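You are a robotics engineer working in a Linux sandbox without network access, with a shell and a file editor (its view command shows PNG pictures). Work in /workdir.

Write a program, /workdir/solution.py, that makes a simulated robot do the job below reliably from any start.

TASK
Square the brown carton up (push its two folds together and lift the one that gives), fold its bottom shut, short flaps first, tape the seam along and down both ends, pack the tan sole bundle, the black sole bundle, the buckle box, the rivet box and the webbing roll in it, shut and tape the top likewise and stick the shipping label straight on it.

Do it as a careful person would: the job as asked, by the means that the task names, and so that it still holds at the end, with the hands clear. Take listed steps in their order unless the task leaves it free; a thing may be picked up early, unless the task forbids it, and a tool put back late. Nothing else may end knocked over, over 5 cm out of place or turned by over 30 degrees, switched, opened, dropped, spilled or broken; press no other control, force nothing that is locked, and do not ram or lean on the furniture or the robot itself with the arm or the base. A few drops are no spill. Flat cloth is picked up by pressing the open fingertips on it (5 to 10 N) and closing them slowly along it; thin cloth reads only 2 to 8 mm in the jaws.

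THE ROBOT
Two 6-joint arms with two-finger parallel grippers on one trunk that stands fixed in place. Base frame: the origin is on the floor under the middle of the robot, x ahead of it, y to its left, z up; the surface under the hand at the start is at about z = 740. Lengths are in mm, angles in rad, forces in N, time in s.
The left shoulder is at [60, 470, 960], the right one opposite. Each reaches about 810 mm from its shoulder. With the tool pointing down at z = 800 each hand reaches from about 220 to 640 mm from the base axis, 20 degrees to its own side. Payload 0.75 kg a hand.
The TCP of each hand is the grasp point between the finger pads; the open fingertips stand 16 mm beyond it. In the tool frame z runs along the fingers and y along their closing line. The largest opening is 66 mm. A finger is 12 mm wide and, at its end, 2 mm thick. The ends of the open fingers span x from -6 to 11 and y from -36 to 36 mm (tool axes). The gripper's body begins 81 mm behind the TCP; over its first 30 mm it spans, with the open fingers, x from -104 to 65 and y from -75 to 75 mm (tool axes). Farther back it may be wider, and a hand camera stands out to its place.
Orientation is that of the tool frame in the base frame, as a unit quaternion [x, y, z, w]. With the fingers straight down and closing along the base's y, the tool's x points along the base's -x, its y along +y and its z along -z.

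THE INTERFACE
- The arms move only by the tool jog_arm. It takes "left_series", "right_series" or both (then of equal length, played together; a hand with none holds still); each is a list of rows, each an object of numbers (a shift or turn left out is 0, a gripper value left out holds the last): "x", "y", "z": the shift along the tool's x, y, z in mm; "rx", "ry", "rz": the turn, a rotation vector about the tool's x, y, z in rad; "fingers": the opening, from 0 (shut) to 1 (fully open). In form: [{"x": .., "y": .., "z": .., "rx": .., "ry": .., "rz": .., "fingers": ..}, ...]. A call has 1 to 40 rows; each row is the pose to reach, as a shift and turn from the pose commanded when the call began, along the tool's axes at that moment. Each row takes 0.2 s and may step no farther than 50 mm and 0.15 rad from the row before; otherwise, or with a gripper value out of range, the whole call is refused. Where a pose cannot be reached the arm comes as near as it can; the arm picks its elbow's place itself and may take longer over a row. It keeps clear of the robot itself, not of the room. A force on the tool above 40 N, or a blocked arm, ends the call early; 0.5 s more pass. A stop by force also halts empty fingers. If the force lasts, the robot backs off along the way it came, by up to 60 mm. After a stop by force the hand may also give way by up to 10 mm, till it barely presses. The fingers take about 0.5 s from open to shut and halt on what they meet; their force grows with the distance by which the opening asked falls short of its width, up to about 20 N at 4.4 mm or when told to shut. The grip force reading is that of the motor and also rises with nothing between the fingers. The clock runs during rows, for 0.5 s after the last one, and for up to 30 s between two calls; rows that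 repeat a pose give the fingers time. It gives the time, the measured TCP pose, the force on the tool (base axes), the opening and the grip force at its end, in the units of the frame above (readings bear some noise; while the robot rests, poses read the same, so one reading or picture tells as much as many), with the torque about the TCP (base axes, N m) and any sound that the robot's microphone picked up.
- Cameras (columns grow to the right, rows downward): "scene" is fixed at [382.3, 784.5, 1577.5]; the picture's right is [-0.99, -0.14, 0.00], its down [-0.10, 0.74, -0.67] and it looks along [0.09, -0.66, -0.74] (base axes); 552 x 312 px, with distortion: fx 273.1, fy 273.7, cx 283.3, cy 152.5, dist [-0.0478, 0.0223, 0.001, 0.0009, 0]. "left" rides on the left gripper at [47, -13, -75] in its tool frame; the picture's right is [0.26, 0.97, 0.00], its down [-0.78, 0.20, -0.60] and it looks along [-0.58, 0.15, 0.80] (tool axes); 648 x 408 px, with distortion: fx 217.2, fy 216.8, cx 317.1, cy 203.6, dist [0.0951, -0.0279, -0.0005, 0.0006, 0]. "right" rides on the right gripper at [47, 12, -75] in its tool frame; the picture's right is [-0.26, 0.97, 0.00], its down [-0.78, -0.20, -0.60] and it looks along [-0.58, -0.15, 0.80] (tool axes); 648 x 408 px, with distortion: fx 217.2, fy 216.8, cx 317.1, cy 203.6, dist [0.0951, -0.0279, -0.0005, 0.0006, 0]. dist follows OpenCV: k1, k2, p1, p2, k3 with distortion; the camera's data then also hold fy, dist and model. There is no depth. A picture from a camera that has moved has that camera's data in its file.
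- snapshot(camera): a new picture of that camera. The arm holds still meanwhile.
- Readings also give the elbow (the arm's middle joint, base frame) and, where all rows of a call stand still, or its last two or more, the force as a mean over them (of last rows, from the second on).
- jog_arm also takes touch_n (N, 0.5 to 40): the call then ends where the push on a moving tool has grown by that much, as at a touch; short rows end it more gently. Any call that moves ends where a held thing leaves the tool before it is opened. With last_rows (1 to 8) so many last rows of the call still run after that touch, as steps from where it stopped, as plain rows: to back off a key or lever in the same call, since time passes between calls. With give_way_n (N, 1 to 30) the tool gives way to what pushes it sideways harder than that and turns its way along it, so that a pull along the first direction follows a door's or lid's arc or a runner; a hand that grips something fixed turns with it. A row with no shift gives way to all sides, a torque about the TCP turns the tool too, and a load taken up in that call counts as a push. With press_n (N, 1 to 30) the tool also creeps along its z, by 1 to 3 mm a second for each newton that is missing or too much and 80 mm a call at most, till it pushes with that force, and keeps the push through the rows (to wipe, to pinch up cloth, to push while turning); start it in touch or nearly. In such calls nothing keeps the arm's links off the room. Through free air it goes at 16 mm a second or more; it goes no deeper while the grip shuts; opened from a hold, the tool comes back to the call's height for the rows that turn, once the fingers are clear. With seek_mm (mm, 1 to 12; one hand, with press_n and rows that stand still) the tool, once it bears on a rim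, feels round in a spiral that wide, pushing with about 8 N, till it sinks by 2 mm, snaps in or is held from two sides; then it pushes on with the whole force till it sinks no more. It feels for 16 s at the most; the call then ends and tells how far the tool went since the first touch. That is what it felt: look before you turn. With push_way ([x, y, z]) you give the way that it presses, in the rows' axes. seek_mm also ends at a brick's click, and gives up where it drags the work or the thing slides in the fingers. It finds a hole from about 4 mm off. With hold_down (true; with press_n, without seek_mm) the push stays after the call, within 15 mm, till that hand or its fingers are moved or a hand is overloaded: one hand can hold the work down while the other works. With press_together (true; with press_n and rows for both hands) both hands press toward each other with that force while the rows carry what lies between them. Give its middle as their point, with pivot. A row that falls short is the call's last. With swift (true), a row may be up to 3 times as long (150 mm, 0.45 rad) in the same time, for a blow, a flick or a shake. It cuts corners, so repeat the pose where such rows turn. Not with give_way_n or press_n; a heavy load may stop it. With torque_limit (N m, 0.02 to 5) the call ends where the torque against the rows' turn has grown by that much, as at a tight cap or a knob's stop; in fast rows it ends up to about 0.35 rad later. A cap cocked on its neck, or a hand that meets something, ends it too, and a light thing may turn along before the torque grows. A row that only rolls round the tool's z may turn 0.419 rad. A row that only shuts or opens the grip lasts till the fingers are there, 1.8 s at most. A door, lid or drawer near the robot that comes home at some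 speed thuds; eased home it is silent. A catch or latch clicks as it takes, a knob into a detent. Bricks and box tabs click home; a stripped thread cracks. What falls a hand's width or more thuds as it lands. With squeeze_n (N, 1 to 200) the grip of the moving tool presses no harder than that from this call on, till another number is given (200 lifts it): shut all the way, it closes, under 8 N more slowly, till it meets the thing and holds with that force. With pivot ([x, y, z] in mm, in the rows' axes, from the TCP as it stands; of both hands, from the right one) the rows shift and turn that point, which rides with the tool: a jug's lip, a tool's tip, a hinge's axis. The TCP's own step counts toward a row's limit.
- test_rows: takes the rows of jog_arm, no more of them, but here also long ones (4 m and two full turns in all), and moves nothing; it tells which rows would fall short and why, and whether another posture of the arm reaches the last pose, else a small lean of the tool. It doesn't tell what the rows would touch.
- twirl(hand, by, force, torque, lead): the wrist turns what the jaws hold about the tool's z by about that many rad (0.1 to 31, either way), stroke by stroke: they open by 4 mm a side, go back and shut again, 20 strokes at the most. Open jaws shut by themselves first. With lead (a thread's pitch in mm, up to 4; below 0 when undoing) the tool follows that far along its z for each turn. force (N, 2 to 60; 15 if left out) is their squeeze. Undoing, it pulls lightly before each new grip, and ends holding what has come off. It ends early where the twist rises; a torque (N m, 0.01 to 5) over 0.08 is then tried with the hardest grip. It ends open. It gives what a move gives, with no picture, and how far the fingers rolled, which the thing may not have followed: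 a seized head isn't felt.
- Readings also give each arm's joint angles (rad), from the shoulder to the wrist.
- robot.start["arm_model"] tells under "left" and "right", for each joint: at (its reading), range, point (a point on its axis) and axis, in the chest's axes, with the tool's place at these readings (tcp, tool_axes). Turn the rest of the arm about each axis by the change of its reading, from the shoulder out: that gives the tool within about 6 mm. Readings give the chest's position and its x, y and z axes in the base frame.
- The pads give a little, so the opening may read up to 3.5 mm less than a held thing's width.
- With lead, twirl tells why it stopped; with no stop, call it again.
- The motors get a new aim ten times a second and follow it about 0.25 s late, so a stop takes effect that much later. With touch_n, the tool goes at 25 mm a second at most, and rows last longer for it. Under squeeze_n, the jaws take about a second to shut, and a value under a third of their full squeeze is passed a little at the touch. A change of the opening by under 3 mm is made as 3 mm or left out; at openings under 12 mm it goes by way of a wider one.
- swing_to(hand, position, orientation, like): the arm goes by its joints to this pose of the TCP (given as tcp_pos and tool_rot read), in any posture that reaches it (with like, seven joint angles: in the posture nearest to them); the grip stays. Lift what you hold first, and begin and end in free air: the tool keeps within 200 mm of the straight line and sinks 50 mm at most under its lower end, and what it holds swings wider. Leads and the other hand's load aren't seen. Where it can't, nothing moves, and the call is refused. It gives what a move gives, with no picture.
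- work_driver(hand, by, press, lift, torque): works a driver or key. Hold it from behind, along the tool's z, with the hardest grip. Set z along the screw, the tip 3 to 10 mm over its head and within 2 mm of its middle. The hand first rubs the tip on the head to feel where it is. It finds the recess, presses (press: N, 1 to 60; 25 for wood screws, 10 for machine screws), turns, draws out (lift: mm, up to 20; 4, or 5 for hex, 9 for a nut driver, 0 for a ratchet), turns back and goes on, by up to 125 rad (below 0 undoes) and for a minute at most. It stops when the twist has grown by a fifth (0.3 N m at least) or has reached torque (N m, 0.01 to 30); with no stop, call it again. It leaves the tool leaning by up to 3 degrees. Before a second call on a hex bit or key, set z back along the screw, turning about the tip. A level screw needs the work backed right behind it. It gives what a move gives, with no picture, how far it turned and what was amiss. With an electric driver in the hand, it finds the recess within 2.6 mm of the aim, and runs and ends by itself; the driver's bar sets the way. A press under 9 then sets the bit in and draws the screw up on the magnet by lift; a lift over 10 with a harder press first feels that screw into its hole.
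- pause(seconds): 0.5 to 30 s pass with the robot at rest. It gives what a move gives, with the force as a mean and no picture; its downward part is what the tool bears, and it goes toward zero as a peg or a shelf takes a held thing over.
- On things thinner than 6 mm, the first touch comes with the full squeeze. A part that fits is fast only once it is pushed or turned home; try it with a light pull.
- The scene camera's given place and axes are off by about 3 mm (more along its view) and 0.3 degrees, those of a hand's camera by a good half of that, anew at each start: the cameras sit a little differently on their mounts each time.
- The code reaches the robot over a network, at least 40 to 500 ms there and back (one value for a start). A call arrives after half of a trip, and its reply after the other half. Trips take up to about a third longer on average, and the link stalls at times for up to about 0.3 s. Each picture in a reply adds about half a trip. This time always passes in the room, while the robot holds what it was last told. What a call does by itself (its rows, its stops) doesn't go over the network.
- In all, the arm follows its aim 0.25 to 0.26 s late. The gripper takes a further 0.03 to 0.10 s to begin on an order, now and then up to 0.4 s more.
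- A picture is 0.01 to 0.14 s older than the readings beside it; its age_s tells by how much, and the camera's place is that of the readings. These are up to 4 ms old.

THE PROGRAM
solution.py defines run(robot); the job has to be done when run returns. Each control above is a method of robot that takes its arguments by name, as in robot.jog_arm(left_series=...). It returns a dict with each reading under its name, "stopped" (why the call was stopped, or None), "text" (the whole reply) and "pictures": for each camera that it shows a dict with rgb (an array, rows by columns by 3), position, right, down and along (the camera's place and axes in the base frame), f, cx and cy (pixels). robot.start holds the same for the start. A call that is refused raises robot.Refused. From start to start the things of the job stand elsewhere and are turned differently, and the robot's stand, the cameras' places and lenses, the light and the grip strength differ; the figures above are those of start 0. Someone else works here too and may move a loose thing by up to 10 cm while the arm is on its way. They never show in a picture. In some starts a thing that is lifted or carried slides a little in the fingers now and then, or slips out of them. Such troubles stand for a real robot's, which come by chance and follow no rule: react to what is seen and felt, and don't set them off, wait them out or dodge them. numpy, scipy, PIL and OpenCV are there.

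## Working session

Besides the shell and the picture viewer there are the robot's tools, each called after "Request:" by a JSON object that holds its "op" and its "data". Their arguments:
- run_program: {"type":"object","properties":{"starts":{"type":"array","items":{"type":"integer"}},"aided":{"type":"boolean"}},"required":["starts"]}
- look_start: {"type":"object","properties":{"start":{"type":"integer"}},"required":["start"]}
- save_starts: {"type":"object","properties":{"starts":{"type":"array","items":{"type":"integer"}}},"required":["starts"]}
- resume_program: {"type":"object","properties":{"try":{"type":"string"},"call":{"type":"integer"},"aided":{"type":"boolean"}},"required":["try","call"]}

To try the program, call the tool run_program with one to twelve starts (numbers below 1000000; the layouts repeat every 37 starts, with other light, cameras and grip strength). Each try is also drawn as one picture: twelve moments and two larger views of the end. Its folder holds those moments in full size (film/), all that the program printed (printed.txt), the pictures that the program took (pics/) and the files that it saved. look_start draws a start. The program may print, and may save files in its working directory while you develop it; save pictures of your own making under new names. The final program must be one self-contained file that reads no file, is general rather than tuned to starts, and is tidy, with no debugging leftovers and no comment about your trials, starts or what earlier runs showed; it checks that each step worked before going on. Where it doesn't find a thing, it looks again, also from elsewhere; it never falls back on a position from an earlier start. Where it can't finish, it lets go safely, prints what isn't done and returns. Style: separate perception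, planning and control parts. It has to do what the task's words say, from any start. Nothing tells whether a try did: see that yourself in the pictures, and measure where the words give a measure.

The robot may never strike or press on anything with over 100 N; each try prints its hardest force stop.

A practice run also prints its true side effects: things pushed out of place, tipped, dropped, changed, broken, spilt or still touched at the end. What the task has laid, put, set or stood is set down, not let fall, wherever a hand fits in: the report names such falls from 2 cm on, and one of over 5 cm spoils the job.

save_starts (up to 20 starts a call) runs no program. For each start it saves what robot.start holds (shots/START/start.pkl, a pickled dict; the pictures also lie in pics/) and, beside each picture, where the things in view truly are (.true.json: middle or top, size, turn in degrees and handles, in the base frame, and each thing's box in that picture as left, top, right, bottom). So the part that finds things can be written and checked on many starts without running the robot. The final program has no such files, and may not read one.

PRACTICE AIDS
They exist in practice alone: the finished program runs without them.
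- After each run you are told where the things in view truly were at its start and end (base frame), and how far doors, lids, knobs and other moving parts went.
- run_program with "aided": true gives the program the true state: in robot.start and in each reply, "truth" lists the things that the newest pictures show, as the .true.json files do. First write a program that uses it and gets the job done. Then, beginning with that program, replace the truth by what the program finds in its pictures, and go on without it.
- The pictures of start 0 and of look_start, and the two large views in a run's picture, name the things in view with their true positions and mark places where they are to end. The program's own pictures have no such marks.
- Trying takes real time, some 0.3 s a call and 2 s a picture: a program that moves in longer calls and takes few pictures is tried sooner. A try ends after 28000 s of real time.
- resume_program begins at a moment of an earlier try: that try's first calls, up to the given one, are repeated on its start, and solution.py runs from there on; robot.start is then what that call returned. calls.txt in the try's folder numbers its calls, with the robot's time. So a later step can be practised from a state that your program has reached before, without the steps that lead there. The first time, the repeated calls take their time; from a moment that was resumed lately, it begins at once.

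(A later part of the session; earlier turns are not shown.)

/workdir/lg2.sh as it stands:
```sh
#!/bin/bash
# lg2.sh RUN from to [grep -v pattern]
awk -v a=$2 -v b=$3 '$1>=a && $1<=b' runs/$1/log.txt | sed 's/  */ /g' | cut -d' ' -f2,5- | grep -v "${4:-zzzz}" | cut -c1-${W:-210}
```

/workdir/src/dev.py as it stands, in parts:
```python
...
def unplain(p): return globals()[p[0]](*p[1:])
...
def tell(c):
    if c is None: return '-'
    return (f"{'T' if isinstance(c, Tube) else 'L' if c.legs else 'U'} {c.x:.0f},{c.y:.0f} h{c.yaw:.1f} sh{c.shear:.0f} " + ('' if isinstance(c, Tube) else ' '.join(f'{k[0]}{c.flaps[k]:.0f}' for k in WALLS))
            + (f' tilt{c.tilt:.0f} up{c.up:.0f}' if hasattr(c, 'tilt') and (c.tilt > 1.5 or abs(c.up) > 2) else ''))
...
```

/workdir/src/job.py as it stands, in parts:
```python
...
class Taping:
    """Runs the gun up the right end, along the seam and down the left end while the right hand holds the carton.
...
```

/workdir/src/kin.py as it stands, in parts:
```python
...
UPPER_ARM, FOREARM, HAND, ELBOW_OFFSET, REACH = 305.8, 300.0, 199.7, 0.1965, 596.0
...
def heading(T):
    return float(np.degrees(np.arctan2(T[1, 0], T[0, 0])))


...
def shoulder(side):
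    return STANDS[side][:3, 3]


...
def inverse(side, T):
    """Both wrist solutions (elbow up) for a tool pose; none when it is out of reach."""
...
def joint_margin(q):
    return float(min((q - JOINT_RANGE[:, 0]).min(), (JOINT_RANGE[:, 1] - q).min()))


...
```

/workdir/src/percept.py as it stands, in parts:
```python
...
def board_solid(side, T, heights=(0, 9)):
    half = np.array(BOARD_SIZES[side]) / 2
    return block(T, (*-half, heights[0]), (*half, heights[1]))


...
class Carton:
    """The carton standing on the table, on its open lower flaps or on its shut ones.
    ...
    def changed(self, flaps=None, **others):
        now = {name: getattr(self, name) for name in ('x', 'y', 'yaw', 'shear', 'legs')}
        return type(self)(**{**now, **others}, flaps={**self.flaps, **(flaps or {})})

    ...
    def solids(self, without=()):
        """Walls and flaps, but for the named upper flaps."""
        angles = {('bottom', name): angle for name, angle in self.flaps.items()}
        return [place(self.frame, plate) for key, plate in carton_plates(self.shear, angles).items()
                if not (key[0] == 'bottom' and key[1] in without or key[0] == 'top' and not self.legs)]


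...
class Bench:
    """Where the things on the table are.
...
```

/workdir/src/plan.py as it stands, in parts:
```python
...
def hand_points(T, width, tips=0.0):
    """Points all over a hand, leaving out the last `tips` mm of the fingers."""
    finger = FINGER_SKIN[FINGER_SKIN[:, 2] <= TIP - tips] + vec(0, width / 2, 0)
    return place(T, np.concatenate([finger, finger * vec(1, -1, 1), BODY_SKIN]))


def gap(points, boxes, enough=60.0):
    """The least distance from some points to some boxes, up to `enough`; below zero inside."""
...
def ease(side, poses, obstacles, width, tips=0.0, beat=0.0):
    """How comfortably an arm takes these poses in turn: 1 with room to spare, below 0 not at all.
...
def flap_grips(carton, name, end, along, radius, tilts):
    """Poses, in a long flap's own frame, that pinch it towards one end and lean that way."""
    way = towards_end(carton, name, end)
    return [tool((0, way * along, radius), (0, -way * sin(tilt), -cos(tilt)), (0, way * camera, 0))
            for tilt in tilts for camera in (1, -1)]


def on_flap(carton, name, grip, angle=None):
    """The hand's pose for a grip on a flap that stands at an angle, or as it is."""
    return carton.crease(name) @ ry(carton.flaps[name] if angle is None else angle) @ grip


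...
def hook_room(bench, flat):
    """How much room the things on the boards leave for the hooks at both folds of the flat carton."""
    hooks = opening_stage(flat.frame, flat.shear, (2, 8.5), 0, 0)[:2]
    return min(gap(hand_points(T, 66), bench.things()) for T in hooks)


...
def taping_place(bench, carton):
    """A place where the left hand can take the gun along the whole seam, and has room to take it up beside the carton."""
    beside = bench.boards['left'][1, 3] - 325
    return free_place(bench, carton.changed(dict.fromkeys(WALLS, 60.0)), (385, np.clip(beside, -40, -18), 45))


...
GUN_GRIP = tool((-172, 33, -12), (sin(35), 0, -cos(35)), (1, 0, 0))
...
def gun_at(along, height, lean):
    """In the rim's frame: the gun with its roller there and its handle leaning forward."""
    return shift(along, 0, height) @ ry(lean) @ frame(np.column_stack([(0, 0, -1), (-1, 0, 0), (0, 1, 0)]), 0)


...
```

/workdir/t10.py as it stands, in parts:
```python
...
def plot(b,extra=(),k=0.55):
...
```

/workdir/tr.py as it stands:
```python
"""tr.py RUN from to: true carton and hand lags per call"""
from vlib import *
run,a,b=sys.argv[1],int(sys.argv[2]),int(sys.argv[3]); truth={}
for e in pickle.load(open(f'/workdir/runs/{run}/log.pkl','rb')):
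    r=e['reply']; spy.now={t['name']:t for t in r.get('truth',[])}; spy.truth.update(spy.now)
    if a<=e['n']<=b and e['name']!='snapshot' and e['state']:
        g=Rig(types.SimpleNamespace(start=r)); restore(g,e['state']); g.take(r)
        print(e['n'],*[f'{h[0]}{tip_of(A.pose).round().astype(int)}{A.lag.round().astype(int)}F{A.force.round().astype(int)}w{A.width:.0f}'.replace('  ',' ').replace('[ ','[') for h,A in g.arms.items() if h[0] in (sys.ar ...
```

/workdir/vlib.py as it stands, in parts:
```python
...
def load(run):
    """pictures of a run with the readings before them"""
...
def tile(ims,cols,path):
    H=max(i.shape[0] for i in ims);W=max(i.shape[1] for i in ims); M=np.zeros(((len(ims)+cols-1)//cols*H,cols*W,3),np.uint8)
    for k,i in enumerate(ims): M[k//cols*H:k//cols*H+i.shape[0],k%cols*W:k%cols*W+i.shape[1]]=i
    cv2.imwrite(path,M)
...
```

```bash
cd /workdir; for s in 42 59 62 67; do n=$(grep 'fold_long_flaps' runs/081_start$s/log.txt | head -1 | awk '{print $1}'); W=200 ./lg2.sh 081_start$s $n $((n+50)) 'share\|  grip' | head -8; echo; done; git log --oneline 2>/dev/null | head
```

```text
166 SEEN L 388,-20 h87.5 sh93 f-2 l73 b-1 r72 (0.83) TRUE L 385,-15 h87.5 sh91 f-2 l76 b0 r82
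166 > fold_long_flaps L 385,-18 h45.0 sh93 f60 l60 b60 r60
166 longs left [55, 40] (24.0, 7, -1)
172 grip l tip[475 56 968] lag[2 0 1] F[-1 2 1] w3
189 grip r tip[301 -96 968] lag[0 2 1] F[-2 -3 0] w2
196 held L 382,-14 h47.0 sh89 f36 l88 b68 r89 l tip[470 13 938] lag[1 1 1] F[-1 0 3] w3 r tip[291 -40 960] lag[-1 -1 4] F[-1 1 3] w3
198 grip l tip[479 7 953] lag[2 2 0] F[0 0 1] w22
200 grip r tip[290 -40 959] lag[-1 -1 3] F[0 0 3] w22

165 SEEN L 384,-30 h85.3 sh90 f1 l73 b-0 r73 (0.81) TRUE L 384,-28 h85.5 sh92 f-0 l77 b-0 r80
165 > fold_long_flaps L 385,-18 h45.0 sh90 f60 l60 b60 r60
165 longs left [55, 40] (24.0, 7, -1)
173 grip l tip[473 39 968] lag[1 0 1] F[-6 3 0] w2
190 grip r tip[296 -99 965] lag[-1 0 -2] F[-2 -4 -1] w2
197 held L 385,-17 h45.5 sh90 f38 l89 b69 r88 l tip[465 8 938] lag[-1 -1 1] F[ 2 -1 3] w3 r tip[294 -35 957] lag[-1 0 1] F[2 1 4] w3
199 grip l tip[473 1 954] lag[ 0 -1 1] F[-6 4 0] w22
201 grip r tip[293 -35 957] lag[-1 0 1] F[-1 -1 0] w22

172 SEEN L 391,-29 h87.5 sh92 f1 l73 b1 r73 (0.82) TRUE L 393,-30 h87.4 sh92 f1 l76 b0 r81
172 > fold_long_flaps L 385,-18 h45.0 sh92 f60 l60 b60 r60
172 longs left [55, 40] (24.0, 7, -1)
181 grip l tip[478 45 968] lag[ 3 -2 1] F[-1 1 0] w2
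198 grip r tip[ 307 -105 965] lag[ 0 0 -2] F[-2 -3 1] w2
205 held L 391,-18 h46.2 sh91 f39 l89 b69 r88 l tip[469 12 938] lag[1 1 1] F[ 1 -1 3] w2 r tip[293 -38 955] lag[ 1 0 -1] F[-1 0 2] w2
207 grip l tip[477 4 953] lag[2 0 0] F[-4 2 0] w22
209 grip r tip[293 -39 955] lag[ 0 -1 -1] F[0 0 3] w23

209 SEEN L 391,-31 h87.9 sh93 f1 l73 b-2 r73 (0.83) TRUE L 398,-32 h87.6 sh92 f-0 l76 b-2 r80
209 > fold_long_flaps L 385,-39 h45.0 sh93 f60 l60 b60 r60
209 longs left [55, 40] (24.0, 7, -1)
215 grip l tip[478 45 966] lag[ 0 0 -1] F[-5 3 0] w2
233 grip r tip[ 306 -107 966] lag[-1 2 -1] F[-1 -3 2] w2
240 held L 395,-37 h45.4 sh89 f39 l88 b68 r89 l tip[472 -9 938] lag[3 0 1] F[ 0 -1 3] w2 r tip[291 -57 956] lag[-1 1 0] F[-1 0 3] w2
242 grip l tip[478 -16 953] lag[2 0 0] F[ 4 -2 1] w22
244 grip r tip[290 -58 955] lag[-2 1 -1] F[-1 -1 3] w23
```

```bash
cd /workdir && grep -l 'fold_long_flaps' runs/0[67]*/log.txt | while read f; do awk '/> fold_long_flaps/{p=1} p&&/longs|held|done/{print} /done/{p=0}' $f | sed 's/  */ /g' | cut -d' ' -f2,5- | cut -c1-150 | sed "s#^#$(echo $f | cut -d/ -f2) #" ; done | grep -v longs | awk '{print $1,$2,$3,$4,$5,$6,$8,$9,$10,$11}' | tail -50
```

```text
073_start1 183 held L 385,-22 h89.9 f67 l89 b70 r89
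073_start1 188 done L 383,-18 h50.2 f36 l86 b40 r86
073_start1 521 held U 384,-50 h91.7 f67 l89 b70 r89
073_start1 526 done U 382,-19 h51.6 f31 l87 b37 r86
073_start3 196 held L 393,-36 h88.2 f64 l89 b70 r89
073_start3 201 done L 391,-19 h50.2 f34 l86 b40 r87
073_start7 225 held L 385,27 h91.2 f68 l88 b69 r88
073_start7 230 done L 384,23 h52.0 f39 l86 b37 r86
073_start7 583 held U 357,7 h91.5 f67 l88 b69 r88
073_start7 588 done U 388,23 h52.0 f34 l86 b36 r86
077_start0 221 held L 391,-13 h49.4 f71 l89 b64 r89
077_start0 227 done L 387,-13 h50.3 f40 l87 b35 r87
077_start0 314 held L 385,-15 h45.1 f53 l97 b76 r89
077_start0 320 done L 386,-14 h45.4 f42 l87 b52 r87
077_start14 219 held L 386,63 h46.5 f69 l89 b68 r89
077_start14 225 done L 379,64 h47.5 f38 l86 b36 r86
077_start14 583 held U 389,69 h46.7 f56 l89 b74 r89
077_start14 589 done U 388,60 h47.7 f26 l87 b42 r86
077_start14 630 held U 389,69 h46.1 f56 l89 b74 r89
077_start14 636 done U 389,61 h47.4 f26 l87 b43 r86
077_start18 231 held L 421,-16 h45.2 f78 l89 b59 r89
077_start18 237 done L 417,-9 h49.0 f40 l86 b33 r86
077_start18 653 held U 427,-11 h52.5 f55 l89 b76 r89
077_start18 659 done U 420,-16 h51.9 f25 l86 b42 r86
077_start18 700 held U 420,-12 h46.5 f45 l89 b72 r89
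077_start18 706 done U 420,-14 h50.9 f25 l86 b42 r86
077_start18 746 held U 421,-14 h46.4 f45 l89 b72 r94
077_start18 752 done U 422,-17 h51.6 f25 l86 b42 r87
077_start18 793 held U 422,-13 h46.5 f44 l88 b72 r89
077_start18 799 done U 422,-14 h52.2 f25 l86 b42 r87
077_start6 291 held L 384,-12 h45.9 f58 l90 b77 r89
077_start6 297 done L 386,-17 h44.1 f32 l88 b43 r88
```

```bash
cd /workdir && sed -n 262,326p src/job.py | tail -42; grep -n "def hand_solids" -A16 src/*.py | head -40; cat > t12.py <<'E'
from vlib import *
c=Carton(385,-18,45,90,False,dict(front=40,back=37,left=87,right=87))
for tilt in (35,40,45,50,55):
  for cam in (0,1):
    G=flap_grips(c,'front','right',76,46,(tilt,))[cam]
    out=[]
    for a in (41,50,56,62,70):
        T=on_flap(c,'front',G,a); P=hand_points(T,2)
        out.append(f"{a}:"+'/'.join(f"{gap(P,[c.changed({'back':b}).plate('back')] if hasattr(c,'plate') else c.changed({'back':b}).solids(('front','left','right'))):.0f}" for b in (30,37,46))+f" e{ease('right',[T],[],2):.1f}")
    print(tilt,cam,*out,sep='  ')
E
grep -n "def solids" -A10 src/percept.py | head -30; python3 t12.py
```

```text
        (bent, way), (name, along, pointing) = stage, option
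        along += place(inv(carton.crease(name)), carton.middle)[1]
        return pressing(bent, name, bent.flaps[name], pointing, way, along, off=off, width=width)

    def both(stages, off=0.0):
        return {side: [pose(stage, hands[side], off)[0] for stage in stages] for side in SIDE}

    checked = [stage for start, end in strokes for stage in stroke(start, end, (0, 0.5, 1))]
    shares = [{side: [(name, along, T) for T in (astride() if width else pointings((15, 30, 45)))] for side, name in zip(SIDE, order)}
              for along in alongs for order in (LONG, LONG[::-1])]
    hands = choose_both(shares, lambda option: [pose(stage, option, 14)[0] for stage in checked],
                        [rig.bench.obstacles('carton') + bent.solids() for bent, _ in checked],
                        dict.fromkeys(SIDE, width), what='bend the flaps')
    approach(rig, {side: pose(checked[0], hands[side], 14)[0] for side in SIDE}, width)
    for start, end in strokes:
        stages = stroke(start, end, np.linspace(0, 1, 5))
        rig.move(**both(stages[:1]), speed=40, push=NO_PUSH)
        rig.move(**both(stages[1:]), speed=60, push={side: force * pose(stages[-1], hands[side])[1] for side in SIDE})
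        rig.wait(2.5)
    rig.bench.carton = carton.changed(dict.fromkeys(LONG, rest))
    back = [(bent, stages[0][1]) for bent, _ in stroke(dict.fromkeys(LONG, end), rest, (0.5, 1))]
    rig.move(**both(back, 10), speed=90, push=NO_PUSH)


def fold_short_flap(rig, name):
    """Bend a short flap well in while the other hand steadies the carton by its front flap."""
    bench, carton, holder = rig.bench, rig.bench.carton, OTHER[name]
    grip = choose(holder, [on_flap(carton, 'front', G) for G in flap_grips(carton, 'front', holder, 60, 50, (35, 50))],
                  lambda T: [T @ shift(z=-55), T], bench.obstacles(), 30, what='hold the front flap')
    near = towards_end(carton, name, 'front')
    arc = [(carton.flaps[name], 55)] + [(angle, np.interp(angle, (25, 90), (55, 32)))
                                        for angle in (15, 30, 50, 70, 90, 110, 128) if angle > min(carton.flaps[name], 80)]

    def pose(option, angle, along, off=0.0):
        tilt, roll = option
        pointing = rx(roll) @ ry(SIDE[name] * tilt) @ tool((0, 0, 0), (0, 0, -1), (0, -1, 0))
        return pressing(carton, name, angle, pointing, 1, near * along, 52, off)

    pointing = choose(name, [(tilt, roll) for tilt in (15, 30, 45) for roll in (18, 12)],
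                      lambda option: [pose(option, *stage)[0] for stage in arc],
                      bench.obstacles(name) + hand_boxes(grip, 0), 0, what='fold its short flap')
    make_way(rig, name, grip)
src/percept.py:52:def hand_solids(T, width):
src/percept.py-53-    """Fingers, rail, both cameras and motor housing."""
src/percept.py-54-    return finger_solids(T, width) + [block(T, (-25, -76, -112), (25, 76, -80)), block(T, (25, -35, -125), (66, 35, -72)),
src/percept.py-55-                                      block(T, (-105, -30, -152), (-25, 30, -92)), block(T, (-32, -38, -205), (32, 38, -112))]
src/percept.py-56-
src/percept.py-57-
src/percept.py-58-def limb_solids(side, q):
src/percept.py-59-    upper, fore, wrist, _ = chain(side, q)
src/percept.py-60-    return [block(upper, (-75, -50, -60), (45, 50, UPPER_ARM + 35)), block(fore, (-32, -48, -35), (32, 48, FOREARM + 30)),
src/percept.py-61-            block(shift(*shoulder(side)), (-100, -100, -130), (100, 100, 0))]
src/percept.py-62-
src/percept.py-63-
src/percept.py-64-class View:
src/percept.py-65-    """A picture, its camera, and how strongly each pixel shows each colour."""
src/percept.py-66-
src/percept.py-67-    def __init__(self, picture, balance=None):
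src/percept.py-68-        self.pose = frame(np.column_stack([picture[k] for k in ('right', 'down', 'along')]), picture['position'])
619:    def solids(self, without=()):
620-        """Walls and flaps, but for the named upper flaps."""
621-        angles = {('bottom', name): angle for name, angle in self.flaps.items()}
622-        return [place(self.frame, plate) for key, plate in carton_plates(self.shear, angles).items()
623-                if not (key[0] == 'bottom' and key[1] in without or key[0] == 'top' and not self.legs)]
624-
625-
626-class Tube(Carton):
627-    """The carton lying on its front wall, flat or opened; x, y and yaw are those of that wall."""
628-
629-    def __init__(self, *place_and_shape, **named):
35  0  41:5/14/16 e1.0  50:3/5/-0 e1.0  56:3/4/-0 e1.0  62:2/2/-0 e1.0  70:-2/-2/-2 e1.0
35  1  41:9/13/15 e1.0  50:-2/-1/-2 e1.0  56:-0/-2/-2 e1.0  62:-2/-2/-2 e1.0  70:-1/-1/-2 e1.0
40  0  41:11/15/16 e1.0  50:11/12/5 e1.0  56:11/11/6 e1.0  62:5/5/5 e1.0  70:5/5/5 e1.0
40  1  41:13/12/16 e1.0  50:1/-0/-1 e1.0  56:-1/-0/-2 e1.0  62:-1/-1/-1 e1.0  70:-1/-0/-2 e1.0
45  0  41:18/19/18 e1.0  50:18/18/11 e1.0  56:18/18/12 e1.0  62:13/13/13 e1.0  70:8/8/8 e1.0
45  1  41:13/14/16 e1.0  50:1/5/-1 e1.0  56:1/3/1 e1.0  62:-1/1/1 e1.0  70:-2/0/-2 e1.0
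50  0  41:26/26/22 e1.0  50:23/25/17 e1.0  56:21/21/18 e1.0  62:16/16/16 e1.0  70:8/8/8 e1.0
50  1  41:15/16/17 e1.0  50:4/10/5 e1.0  56:1/7/7 e1.0  62:1/4/6 e1.0  70:-1/-1/1 e1.0
55  0  41:31/31/26 e0.9  50:25/25/23 e1.0  56:20/20/20 e1.0  62:14/14/14 e1.0  70:7/7/7 e1.0
55  1  41:17/19/20 e0.9  50:8/13/11 e1.0  56:7/12/14 e1.0  62:5/8/12 e1.0  70:2/3/5 e1.0
```

```bash
cd /workdir && cat ed.py; for s in 65 56; do W=250 ./lg2.sh 081_start$s 0 60 'share' | head -8; done; cat t10.py | head -30; W=250 ./lg2.sh 081_start62 255 300 'share\|  grip'; W=250 ./lg2.sh 081_start67 315 335 'share\|  grip'
```

```text
K,P,L,C,J,D=(f'/workdir/src/{n}.py' for n in ('kin','percept','plan','control','job','dev'))
def sub(path, old, new, count=1):
    s=open(path).read(); assert s.count(old)>=1, (path, old[:60]); open(path,'w').write(s.replace(old,new,count))
def cut(path, start, end, new):
    s=open(path).read(); a=s.index(start); b=s.index(end,a) if end else len(s); open(path,'w').write(s[:a]+new+s[b:])
0 == 0 finding the things
24 cal flat [437.8 151.8] 0.0 TRUE T 440,150 h0.0 sh2 edge 249
28 refine gun [0, 3, 0, 1] from [0, 1, 0, -1]
28 refine label [-3, 0, 0, 0] from [-2, -3, 0, -1]
32 refine buckle box none from [-4, -14, 0, -5]
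32 refine rivet box [1, 1, 0, 0] from [-3, -2, 0, -5]
32 refine webbing roll [2, 1, 0, 0] from [1, 2, 0, 0]
32 refine tan sole bundle [1, 1, 0, 1] from [1, 0, 0, 0]
0 == 0 finding the things
24 cal flat [373.7 4.7] -0.3 TRUE T 370,4 h-0.6 sh2 edge 204
28 refine gun [4, 3, 0, 2] from [2, 4, 0, 1]
28 refine label [1, 2, 0, 1] from [4, 0, 0, 1]
32 refine buckle box none from [-16, -1, -9, 0]
32 refine rivet box none from [-11, 0, -9, 0]
32 refine webbing roll [10, 1, -8, 0] from [3, 4, -8, 0]
32 refine tan sole bundle [6, 1, 0, 0] from [5, 1, 0, -1]
from vlib import *
Ls=pickle.load(open('layouts.pkl','rb'))
def plot(b,extra=(),k=0.55):
    im=np.full((int(560*k),int(1200*k),3),255,np.uint8)
    def P(p): return np.round(np.column_stack([(600-p[:,1])*k,(740-p[:,0])*k])).astype(np.int32)
    def poly(box,c): cv2.polylines(im,[cv2.convexHull(P(box))],True,c,1)
    for s,T in b.boards.items(): poly(board_solid(s,T),(150,80,0))
    for x in b.things(): poly(x,(0,0,200))
    for x in b.carton.solids(): poly(x,(0,120,160))
    cv2.line(im,(0,int((740-b.edge[0,3])*k)),(im.shape[1],int((740-b.edge[0,3])*k)),(0,150,0),1)
    for x,c in extra: poly(x,c)
    for y in range(-500,501,100): cv2.putText(im,str(y),(int((600-y)*k)-10,10),0,.3,(0,0,0),1)
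    for x in range(200,701,100): cv2.putText(im,str(x),(0,int((740-x)*k)),0,.3,(0,0,0),1)
    return im
if __name__=='__main__':
    ims=[]
    for k in (6,5):
        b=Bench(Ls[k]); g1=opening_place(b,b.carton); print(k,tell(b.carton),b.carton.middle,tell(g1),g1.middle,{s:(T[:2,3],heading(T)) for s,T in b.boards.items()})
        ims.append(plot(b,[(np.concatenate(g1.solids()),(200,0,200))]))
    tile(ims,1,'v/a.png')
264 held L 395,-37 h63.7 sh89 f90 l90 b90 r90 l tip[347 -43 925] lag[-9 -5 2] F[-5 2 11] w0 r tip[435 -16 927] lag[ 15 -11 0] F[ 4 -4 10] w0
265 done L 393,-35 h64.3 sh88 f51 l89 b51 r89
272 SEEN L 390,-32 h64.5 sh87 f50 l86 b49 r85 (0.77) TRUE L 393,-35 h64.3 sh88 f51 l89 b51 r89
272 > pick_up left gun
275 refine gun [-5, 2, 0, 1] from [-3, 3, 0, 2]
277 refine gun [-5, 1, 0, 0] from [-5, 2, 0, 1]
277 turn 20
283 grip l tip[411 293 767] lag[ 1 -1 1] F[-3 2 4] w22
284 INHAND gun [-1. 1. 3.] tilt 86 w 21.7
285 done L 393,-34 h64.3 sh88 f51 l89 b51 r89
287 gun [ 2. 0. -1.] TRUE 0 -5
293 TROUBLE the left arm cannot reach [ 310. -197. 1059.] ['tape_seam', 'run', 'up', 'travel', 'posture']
293 > recover
296 grip r tip[420 31 982] lag[ 0 0 -4] F[ 2 1 -1] w66
298 held L 395,-38 h64.9 sh88 f52 l89 b52 r89 l tip[ 404 245 1074] lag[-1 -1 2] F[ 2 -1 -3] w22 r tip[ 433 -3 1021] lag[ 3 -2 -2] F[ 1 0 -1] w66
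298 > put_back left
319 grip l tip[414 192 764] lag[-1 -2 -2] F[-2 3 4] w22
320 INHAND gun [0. 5. 2.] tilt 85 w 21.7
321 done L 397,-38 h50.7 sh91 f50 l88 b50 r88
323 gun [1. 0. 5.] TRUE 2 -2
329 TROUBLE the left arm cannot reach [ 279. -184. 1060.] ['tape_seam', 'run', 'up', 'travel', 'posture']
329 > recover
332 grip r tip[435 15 982] lag[ 1 -1 -4] F[ 0 1 -3] w66
334 held L 398,-43 h52.0 sh90 f52 l88 b52 r88 l tip[ 403 240 1068] lag[-2 1 -4] F[ 3 -1 -4] w22 r tip[ 439 -20 1018] lag[ 2 -2 -5] F[5 5 1] w66
334 > put_back left
```

```bash
cd /workdir && W=250 ./lg2.sh 081_start62 205 265 'share\|  grip'; echo; W=250 ./lg2.sh 081_start67 240 315 'share\|  grip\|refine'; for s in 42 59; do echo; W=250 ./lg2.sh 081_start$s 200 262 'share\|  grip\|refine' | head -9; done; python3 tr.py 081_start62 256 265
```

```text
205 held L 391,-18 h46.2 sh91 f39 l89 b69 r88 l tip[469 12 938] lag[1 1 1] F[ 1 -1 3] w2 r tip[293 -38 955] lag[ 1 0 -1] F[-1 0 2] w2
207 grip l tip[477 4 953] lag[2 0 0] F[-4 2 0] w22
209 grip r tip[293 -39 955] lag[ 0 -1 -1] F[0 0 3] w23
210 done L 395,-26 h52.7 sh90 f21 l86 b38 r86
217 SEEN L 391,-21 h54.3 sh90 f21 l85 b35 r85 (0.83) TRUE L 393,-23 h54.1 sh90 f21 l86 b37 r86
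217 == 3 taping the bottom
217 > fold_long_flaps L 385,-18 h45.0 sh90 f60 l60 b60 r60
217 longs left [55, 40] None
226 grip l tip[480 7 962] lag[0 0 3] F[-6 3 0] w2
234 grip r tip[294 -45 964] lag[1 0 0] F[-1 -3 1] w2
241 held L 391,-21 h44.6 sh89 f39 l88 b69 r89 l tip[466 7 939] lag[ 1 -1 2] F[ 1 -2 4] w2 r tip[296 -36 956] lag[ 1 -1 0] F[0 1 3] w2
243 grip l tip[473 1 953] lag[0 0 0] F[-6 4 0] w23
245 grip r tip[296 -36 956] lag[ 1 -1 0] F[0 0 1] w23
246 done L 395,-26 h51.9 sh90 f21 l86 b40 r86
253 SEEN L 391,-23 h53.7 sh90 f21 l85 b37 r85 (0.83) TRUE L 394,-24 h53.3 sh90 f21 l86 b39 r86
253 > bend (92,) (35, -35)
264 held L 395,-37 h63.7 sh89 f90 l90 b90 r90 l tip[347 -43 925] lag[-9 -5 2] F[-5 2 11] w0 r tip[435 -16 927] lag[ 15 -11 0] F[ 4 -4 10] w0
265 done L 393,-35 h64.3 sh88 f51 l89 b51 r89

240 held L 395,-37 h45.4 sh89 f39 l88 b68 r89 l tip[472 -9 938] lag[3 0 1] F[ 0 -1 3] w2 r tip[291 -57 956] lag[-1 1 0] F[-1 0 3] w2
242 grip l tip[478 -16 953] lag[2 0 0] F[ 4 -2 1] w22
244 grip r tip[290 -58 955] lag[-2 1 -1] F[-1 -1 3] w23
245 done L 401,-43 h53.1 sh90 f21 l86 b38 r86
252 SEEN L 391,-39 h55.8 sh90 f20 l85 b34 r85 (0.85) TRUE L 398,-41 h55.4 sh90 f21 l86 b36 r86
252 == 3 taping the bottom
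252 > fold_long_flaps L 385,-39 h45.0 sh90 f60 l60 b60 r60
252 longs left [55, 40] None
261 grip l tip[481 -9 961] lag[ 0 -1 2] F[-6 4 1] w2
271 grip r tip[294 -66 966] lag[ 0 -1 2] F[-2 -3 0] w2
278 held L 395,-39 h44.8 sh89 f40 l88 b69 r89 l tip[468 -11 937] lag[2 1 1] F[ 0 -1 3] w2 r tip[296 -56 958] lag[2 0 2] F[1 1 5] w2
280 grip l tip[474 -18 955] lag[1 1 2] F[-1 1 0] w22
282 grip r tip[295 -57 954] lag[ 1 -1 -1] F[0 1 2] w23
283 done L 399,-46 h52.5 sh90 f22 l86 b41 r86
290 SEEN L 392,-44 h53.6 sh90 f20 l85 b37 r85 (0.84) TRUE L 399,-45 h53.3 sh90 f22 l86 b38 r86
290 > bend (92,) (35, -35)
301 held L 402,-44 h51.7 sh91 f90 l86 b90 r90 l tip[397 -4 922] lag[1 3 0] F[-5 9 9] w0 r tip[400 -89 929] lag[ 12 -13 1] F[ 5 -5 15] w0
302 done L 397,-38 h50.8 sh91 f50 l86 b50 r88
309 SEEN L 391,-39 h51.6 sh92 f48 l85 b50 r85 (0.83) TRUE L 397,-38 h50.7 sh91 f50 l88 b50 r88
309 > pick_up left gun
314 turn 0

200 grip r tip[290 -40 959] lag[-1 -1 3] F[0 0 3] w22
201 done L 388,-19 h53.7 sh90 f20 l86 b38 r86
208 SEEN L 388,-19 h55.4 sh90 f20 l85 b33 r80 (0.72) TRUE L 386,-17 h55.1 sh90 f20 l86 b36 r86
208 == 3 taping the bottom
208 > fold_long_flaps L 385,-18 h45.0 sh90 f60 l60 b60 r60
208 longs left [55, 40] None
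217 grip l tip[475 9 963] lag[-2 -1 4] F[-3 3 1] w3
225 grip r tip[291 -43 966] lag[0 1 2] F[-2 -2 0] w3
232 held L 386,-15 h45.3 sh90 f39 l88 b69 r89 l tip[466 9 939] lag[1 1 2] F[ 1 -3 3] w3 r tip[297 -35 957] lag[2 0 2] F[0 2 4] w3

201 grip r tip[293 -35 957] lag[-1 0 1] F[-1 -1 0] w22
202 done L 389,-23 h53.3 sh90 f20 l86 b37 r86
209 SEEN L 388,-24 h54.6 sh90 f20 l85 b34 r85 (0.86) TRUE L 389,-22 h54.1 sh90 f20 l86 b36 r86
209 == 3 taping the bottom
209 > fold_long_flaps L 385,-18 h45.0 sh90 f60 l60 b60 r60
209 longs left [55, 40] None
218 grip l tip[477 4 961] lag[-1 -1 2] F[-5 3 0] w2
228 grip r tip[290 -48 964] lag[0 0 0] F[-2 -3 0] w2
235 held L 389,-16 h45.1 sh90 f39 l88 b69 r89 l tip[466 8 938] lag[ 1 -1 2] F[ 1 -1 3] w3 r tip[296 -36 957] lag[ 1 -1 1] F[1 0 2] w3
256 l[300 -9 979][-4 0 -4]F[0 -1 2]w0 r[461 -29 976][-2 2 -1]F[-7 -6 -2]w0 L 394,-24 h53.3 sh90 f21 l86 b39 r86
257 l[305 -7 980][1 1 -2]F[-2 2 0]w0 r[464 -30 976][1 0 0]F[-7 -4 -1]w0 L 394,-24 h53.3 sh90 f21 l86 b39 r86
258 l[304 -8 982][0 1 -1]F[-1 2 -2]w0 r[464 -30 977][1 0 0]F[-6 -3 -1]w0 L 394,-24 h53.3 sh90 f21 l86 b39 r86
262 l[315 -16 976][0 1 -1]F[-3 4 -1]w0 r[453 -23 965][-1 1 -3]F[9 6 0]w0 L 394,-24 h53.4 sh90 f21 l86 b39 r86
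263 l[347 -43 924][-9 -5 2]F[-4 1 12]w0 r[435 -16 928][15 -11  1]F[4 -3 10]w0 L 395,-37 h63.8 sh89 f90 l90 b90 r90
264 l[347 -43 925][-9 -5 2]F[-5 2 11]w0 r[435 -16 927][15 -11  0]F[4 -4 10]w0 L 395,-37 h63.7 sh89 f90 l90 b90 r90
265 l[331 -30 966][0 -2 -2]F[4 -4 -1]w0 r[450 -22 968][2 -2 0]F[-7 -5 -2]w0 L 393,-35 h64.3 sh88 f51 l89 b51 r89
```

```bash
cd /workdir && cat > t13.py <<'E'
from vlib import *
W=Taping.WALL; TOP=Taping.TOP
st=[(-150,-43,0),(-W,-43,0),(-112,18,4),(-70,TOP,5),(0,TOP,10),(90,TOP,35),(108,TOP,60),(W+8,6,77),(W,-36,77),(W,-36,50),(W,-37,32),(W+32,-37,32)]
def marg(c):
    out=[]
    for s in st:
        T=c.rim@gun_at(*s)@GUN_GRIP; f=inverse('left',T)
        stretch=np.linalg.norm(T[:3,3]-HAND*T[:3,2]-shoulder('left'))
        out.append((REACH-stretch, np.degrees(joint_margin(f[0])) if f else -9))
    return np.array(out)
for legs in (True,False):
  for x in (385,420):
    print('legs',legs,'x',x)
    for y in (-55,-40,-18,10,40,65):
        print(y,*[f"h{h}:{m[:,0].min():4.0f}/{m[:,1].min():3.0f}@{m[:,1].argmin():<2}" for h in (30,35,40,45,50,55,60) for m in [marg(Carton(x,y,h,90,legs))]])
E
python3 t13.py; python3 - <<'E'
import sys; sys.path.insert(0,'/workdir')
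from vlib import *
Ls=pickle.load(open('/workdir/layouts.pkl','rb'))
for k in range(37):
    b=Bench(Ls[k]); t=taping_place(b,Carton(0,0,0)); print(k,f"lb{b.boards['left'][1,3]:.0f} rb{b.boards['right'][1,3]:.0f} gun{b.places['gun'][1,3]:.0f} t{t.x:.0f},{t.y:.0f}",end=' | ')
E
```

```text
legs True x 385
-55 h30: -34/ -9@6  h35:   2/  8@8  h40:  30/ 19@8  h45:  12/ 26@8  h50:  -8/ -9@0  h55: -28/ -9@0  h60: -48/ -9@0 
-40 h30: -30/ -9@6  h35:   6/ 10@8  h40:  42/ 19@8  h45:  26/ 27@8  h50:   6/ 25@0  h55: -14/ -9@0  h60: -34/ -9@0 
-18 h30: -25/ -9@7  h35:  11/ 11@8  h40:  47/ 20@8  h45:  46/ 27@8  h50:  26/ 33@0  h55:   6/ 25@0  h60: -14/ -9@0 
10 h30: -19/ -9@7  h35:  16/ 13@8  h40:  51/ 21@8  h45:  70/ 28@8  h50:  51/ 34@8  h55:  32/ 35@0  h60:  12/ 28@0 
40 h30: -14/ -9@7  h35:  20/ 14@8  h40:  54/ 22@8  h45:  90/ 28@8  h50:  78/ 34@8  h55:  59/ 39@8  h60:  39/ 37@0 
65 h30: -11/ -9@7  h35:  21/ 15@8  h40:  55/ 22@8  h45:  90/ 29@8  h50: 100/ 34@8  h55:  81/ 39@8  h60:  62/ 43@0 
legs True x 420
-55 h30: -67/ -9@5  h35: -31/ -9@6  h40:   6/  9@8  h45:   6/ 19@8  h50: -14/ -9@0  h55: -34/ -9@0  h60: -54/ -9@0 
-40 h30: -64/ -9@6  h35: -28/ -9@6  h40:   9/ 11@8  h45:  20/ 20@8  h50:  -0/ -9@0  h55: -20/ -9@0  h60: -40/ -9@0 
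-18 h30: -59/ -9@6  h35: -23/ -9@7  h40:  13/ 12@8  h45:  38/ 21@8  h50:  20/ 28@8  h55:  -0/ -9@0  h60: -20/ -9@0 
10 h30: -53/ -9@6  h35: -19/ -9@7  h40:  17/ 13@8  h45:  53/ 22@8  h50:  45/ 28@8  h55:  25/ 33@0  h60:   5/ 25@0 
40 h30: -49/ -9@6  h35: -15/ -9@7  h40:  20/ 14@8  h45:  55/ 22@8  h50:  71/ 29@8  h55:  52/ 34@8  h60:  32/ 35@0 
65 h30: -46/ -9@6  h35: -13/ -9@7  h40:  21/ 14@8  h45:  56/ 22@8  h50:  90/ 29@8  h55:  74/ 34@8  h60:  55/ 40@8 
legs False x 385
-55 h30: -31/ -9@7  h35:   6/ -0@8  h40:  43/ 10@8  h45:  36/ 17@8  h50:  15/ 21@0  h55:  -6/ -9@0  h60: -27/ -9@0 
-40 h30: -26/ -9@7  h35:  10/  1@8  h40:  47/ 11@8  h45:  50/ 17@8  h50:  29/ 23@8  h55:   8/ 18@0  h60: -12/ -9@0 
-18 h30: -21/ -9@7  h35:  14/  3@8  h40:  51/ 12@8  h45:  71/ 18@8  h50:  50/ 23@8  h55:  29/ 26@0  h60:   9/ 19@0 
10 h30: -16/ -9@7  h35:  19/  4@8  h40:  55/ 12@8  h45:  92/ 19@8  h50:  77/ 24@8  h55:  56/ 28@8  h60:  36/ 27@0 
40 h30: -11/ -9@7  h35:  23/  6@8  h40:  58/ 13@8  h45:  94/ 19@8  h50: 106/ 24@8  h55:  85/ 29@8  h60:  64/ 33@8 
65 h30:  -8/ -9@7  h35:  25/  6@8  h40:  59/ 13@8  h45:  94/ 19@8  h50: 129/ 24@8  h55: 109/ 28@8  h60:  88/ 32@8 
legs False x 420
-55 h30: -64/ -9@6  h35: -28/ -9@7  h40:   9/  1@8  h45:  30/ 11@8  h50:   9/ 17@8  h55: -12/ -9@0  h60: -33/ -9@0 
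-40 h30: -60/ -9@6  h35: -24/ -9@7  h40:  12/  2@8  h45:  44/ 11@8  h50:  23/ 18@8  h55:   2/ 16@0  h60: -19/ -9@0 
-18 h30: -55/ -9@6  h35: -20/ -9@7  h40:  16/  3@8  h45:  54/ 12@8  h50:  44/ 18@8  h55:  23/ 24@0  h60:   2/ 16@0 
10 h30: -50/ -9@6  h35: -15/ -9@7  h40:  20/  5@8  h45:  57/ 13@8  h50:  70/ 19@8  h55:  50/ 24@8  h60:  29/ 25@0 
40 h30: -46/ -9@7  h35: -12/ -9@7  h40:  23/  5@8  h45:  59/ 13@8  h50:  96/ 19@8  h55:  78/ 24@8  h60:  57/ 29@8 
65 h30: -43/ -9@7  h35: -10/ -9@7  h40:  24/  6@8  h45:  59/ 13@8  h50:  95/ 19@8  h55: 101/ 24@8  h60:  81/ 29@8 
0 lb431 rb-288 gun301 t380,-18 | 1 lb388 rb-323 gun260 t385,-18 | 2 lb388 rb-316 gun250 t385,-18 | 3 lb338 rb-363 gun210 t385,-18 | 4 lb384 rb-300 gun253 t385,-18 | 5 lb338 rb-371 gun210 t385,-18 | 6 lb381 rb-315 gun255 t385,-18 | 7 lb438 rb-247 gun310 t385,17 | 8 lb389 rb-326 gun260 t385,-18 | 9 lb438 rb-259 gun310 t365,7 | 10 lb387 rb-312 gun267 t385,-18 | 11 lb386 rb-309 gun256 t385,-18 | 12 lb335 rb-386 gun213 t385,-18 | 13 lb339 rb-358 gun207 t385,-18 | 14 lb482 rb-205 gun353 t385,62 | 15 lb385 rb-313 gun257 t385,-18 | 16 lb438 rb-255 gun310 t385,-18 | 17 lb334 rb-345 gun209 t385,-18 | 18 lb433 rb-269 gun311 t420,-18 | 19 lb283 rb-397 gun154 t385,-40 | 20 lb340 rb-347 gun207 t385,-18 | 21 lb432 rb-301 gun307 t385,-18 | 22 lb335 rb-383 gun210 t385,-18 | 23 lb438 rb-272 gun310 t385,-8 | 24 lb338 rb-369 gun210 t385,-18 | 25 lb386 rb-312 gun256 t385,-18 | 26 lb388 rb-310 gun260 t385,-18 | 27 lb382 rb-325 gun243 t385,-18 | 28 lb433 rb-242 gun316 t385,17 | 29 lb388 rb-290 gun260 t385,-18 | 30 lb288 rb-413 gun160 t385,-37 | 31 lb287 rb-417 gun164 t385,-38 | 32 lb288 rb-423 gun160 t385,-37 | 33 lb437 rb-266 gun322 t385,-3 | 34 lb335 rb-352 gun202 t385,-18 | 35 lb288 rb-398 gun160 t385,-37 | 36 lb388 rb-297 gun250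 t385,-18 | 
```

```bash
cd /workdir && cat vlib.py | head -40; cat > t14.py <<'E'
from t10 import *
ims=[]
for run,k in (('081_start65',28),('081_start56',19)):
    m=pickle.load(open(f'runs/{run}/mark_s1.pkl','rb')); b=object.__new__(Bench); st=m['state']['bench']; b.__dict__.update(st,carton=unplain(st['carton']))
    t=Bench(Ls[k])
    for B in (b,t): print(run,tell(B.carton),{s:(T[:2,3].round(),round(heading(T),1)) for s,T in B.boards.items()},hook_room(B,B.carton))
    ims.append(plot(b,[(board_solid(s,T),(200,0,200)) for s,T in t.boards.items()]))
tile(ims,1,'v/a.png')
E
python3 t14.py
```

```text
import pickle,numpy as np,cv2,sys,glob,types
for f in ('kin','percept','plan','control','job','dev'): exec(compile(open(f'/workdir/src/{f}.py').read(),f'/workdir/src/{f}.py','exec'))
spy=types.SimpleNamespace(now={},truth={},shear=2.0,n=0,t=0)
def load(run):
    """pictures of a run with the readings before them"""
    lg=pickle.load(open(f'/workdir/runs/{run}/log.pkl','rb')); out=[]; last=None; truth={}
    for e in lg:
        r=e['reply']; now={t['name']:t for t in r.get('truth',[])}; truth=dict(truth,**now)
        if 'left_joint angles' in r: last=r
        for c,p in r['cams'].items():
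            out.append(dict(n=e['n'],cam=c,meta=p,file=f'/workdir/runs/{run}/p{e["n"]:03d}_{c}.png',reading=last,truth=truth,now=now,state=e.get('state'),tag=e.get('tag')))
    return out
def rig_of(s):
    r=Rig(types.SimpleNamespace(start=s['reading']))
    if s['state']: restore(r,s['state'])
    r.take(s['reading']); spy.now,spy.truth=s['now'],s['truth']; return r
def pic(s): return dict(s['meta'],rgb=cv2.imread(s['file'])[:,:,::-1])
def view_of(s,things=False):
    r=rig_of(s); v=r.eyes.view(s['cam'],pic(s))
    if things: v.hide(r.bench.things(*r.bench.packed)+[place(a.pose,b) for a in r.arms.values() for b in a.load])
    return v
def draw(v,parts,scale=1,wire=False):
    im=np.clip(v.rgb,0,255).astype(np.uint8)[:,:,::-1].copy(); im[v.hidden>0]=im[v.hidden>0]//2+np.uint8([40,0,0])
    im=cv2.resize(im,None,fx=scale,fy=scale,interpolation=cv2.INTER_CUBIC)
    for c,solids in parts:
        if wire:
            pairs=edges_of(solids); share=np.tile(np.linspace(0,1,25),len(pairs)); pairs=np.repeat(pairs,25,0)
        else: pairs,share,normal=v.outline(solids)
        if not len(pairs): continue
        px,ok=v.project(along_edges(np.concatenate(solids),pairs,share))
        for u in px[ok]: cv2.circle(im,tuple(np.round((u+.5)*scale-.5).astype(int).tolist()),0 if wire else 1,(255,0,255),-1)
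    return im
def tile(ims,cols,path):
    H=max(i.shape[0] for i in ims);W=max(i.shape[1] for i in ims); M=np.zeros(((len(ims)+cols-1)//cols*H,cols*W,3),np.uint8)
    for k,i in enumerate(ims): M[k//cols*H:k//cols*H+i.shape[0],k%cols*W:k%cols*W+i.shape[1]]=i
    cv2.imwrite(path,M)
def grey(a): return cv2.cvtColor(np.clip(128+127*a,0,255).astype(np.uint8),cv2.COLOR_GRAY2BGR)
def face(v,F,x0,x1,y0,y1,px=3,step=20):
    """picture rectified on the xy plane of frame F (x right, y up)"""
    Y,X=np.meshgrid(np.arange(y1,y0,-1/px),np.arange(x0,x1,1/px),indexing='ij')
081_start65 T 438,153 h0.2 sh2  {'left': (array([426., 399.]), -86.1), 'right': (array([ 495., -243.]), 3.3)} -1.8403035992905643
081_start65 T 440,150 h0.0 sh2  {'left': (array([452., 433.]), 4.7), 'right': (array([ 494., -242.]), 3.4)} -3.490805902550619
081_start56 T 373,6 h-0.1 sh2  {'left': (array([420., 283.]), -0.7), 'right': (array([ 351., -371.]), -85.5)} 2.1379413559002547
081_start56 T 370,4 h-1.0 sh2  {'left': (array([414., 283.]), -0.3), 'right': (array([ 414., -397.]), 4.3)} 2.2642250402503787
```

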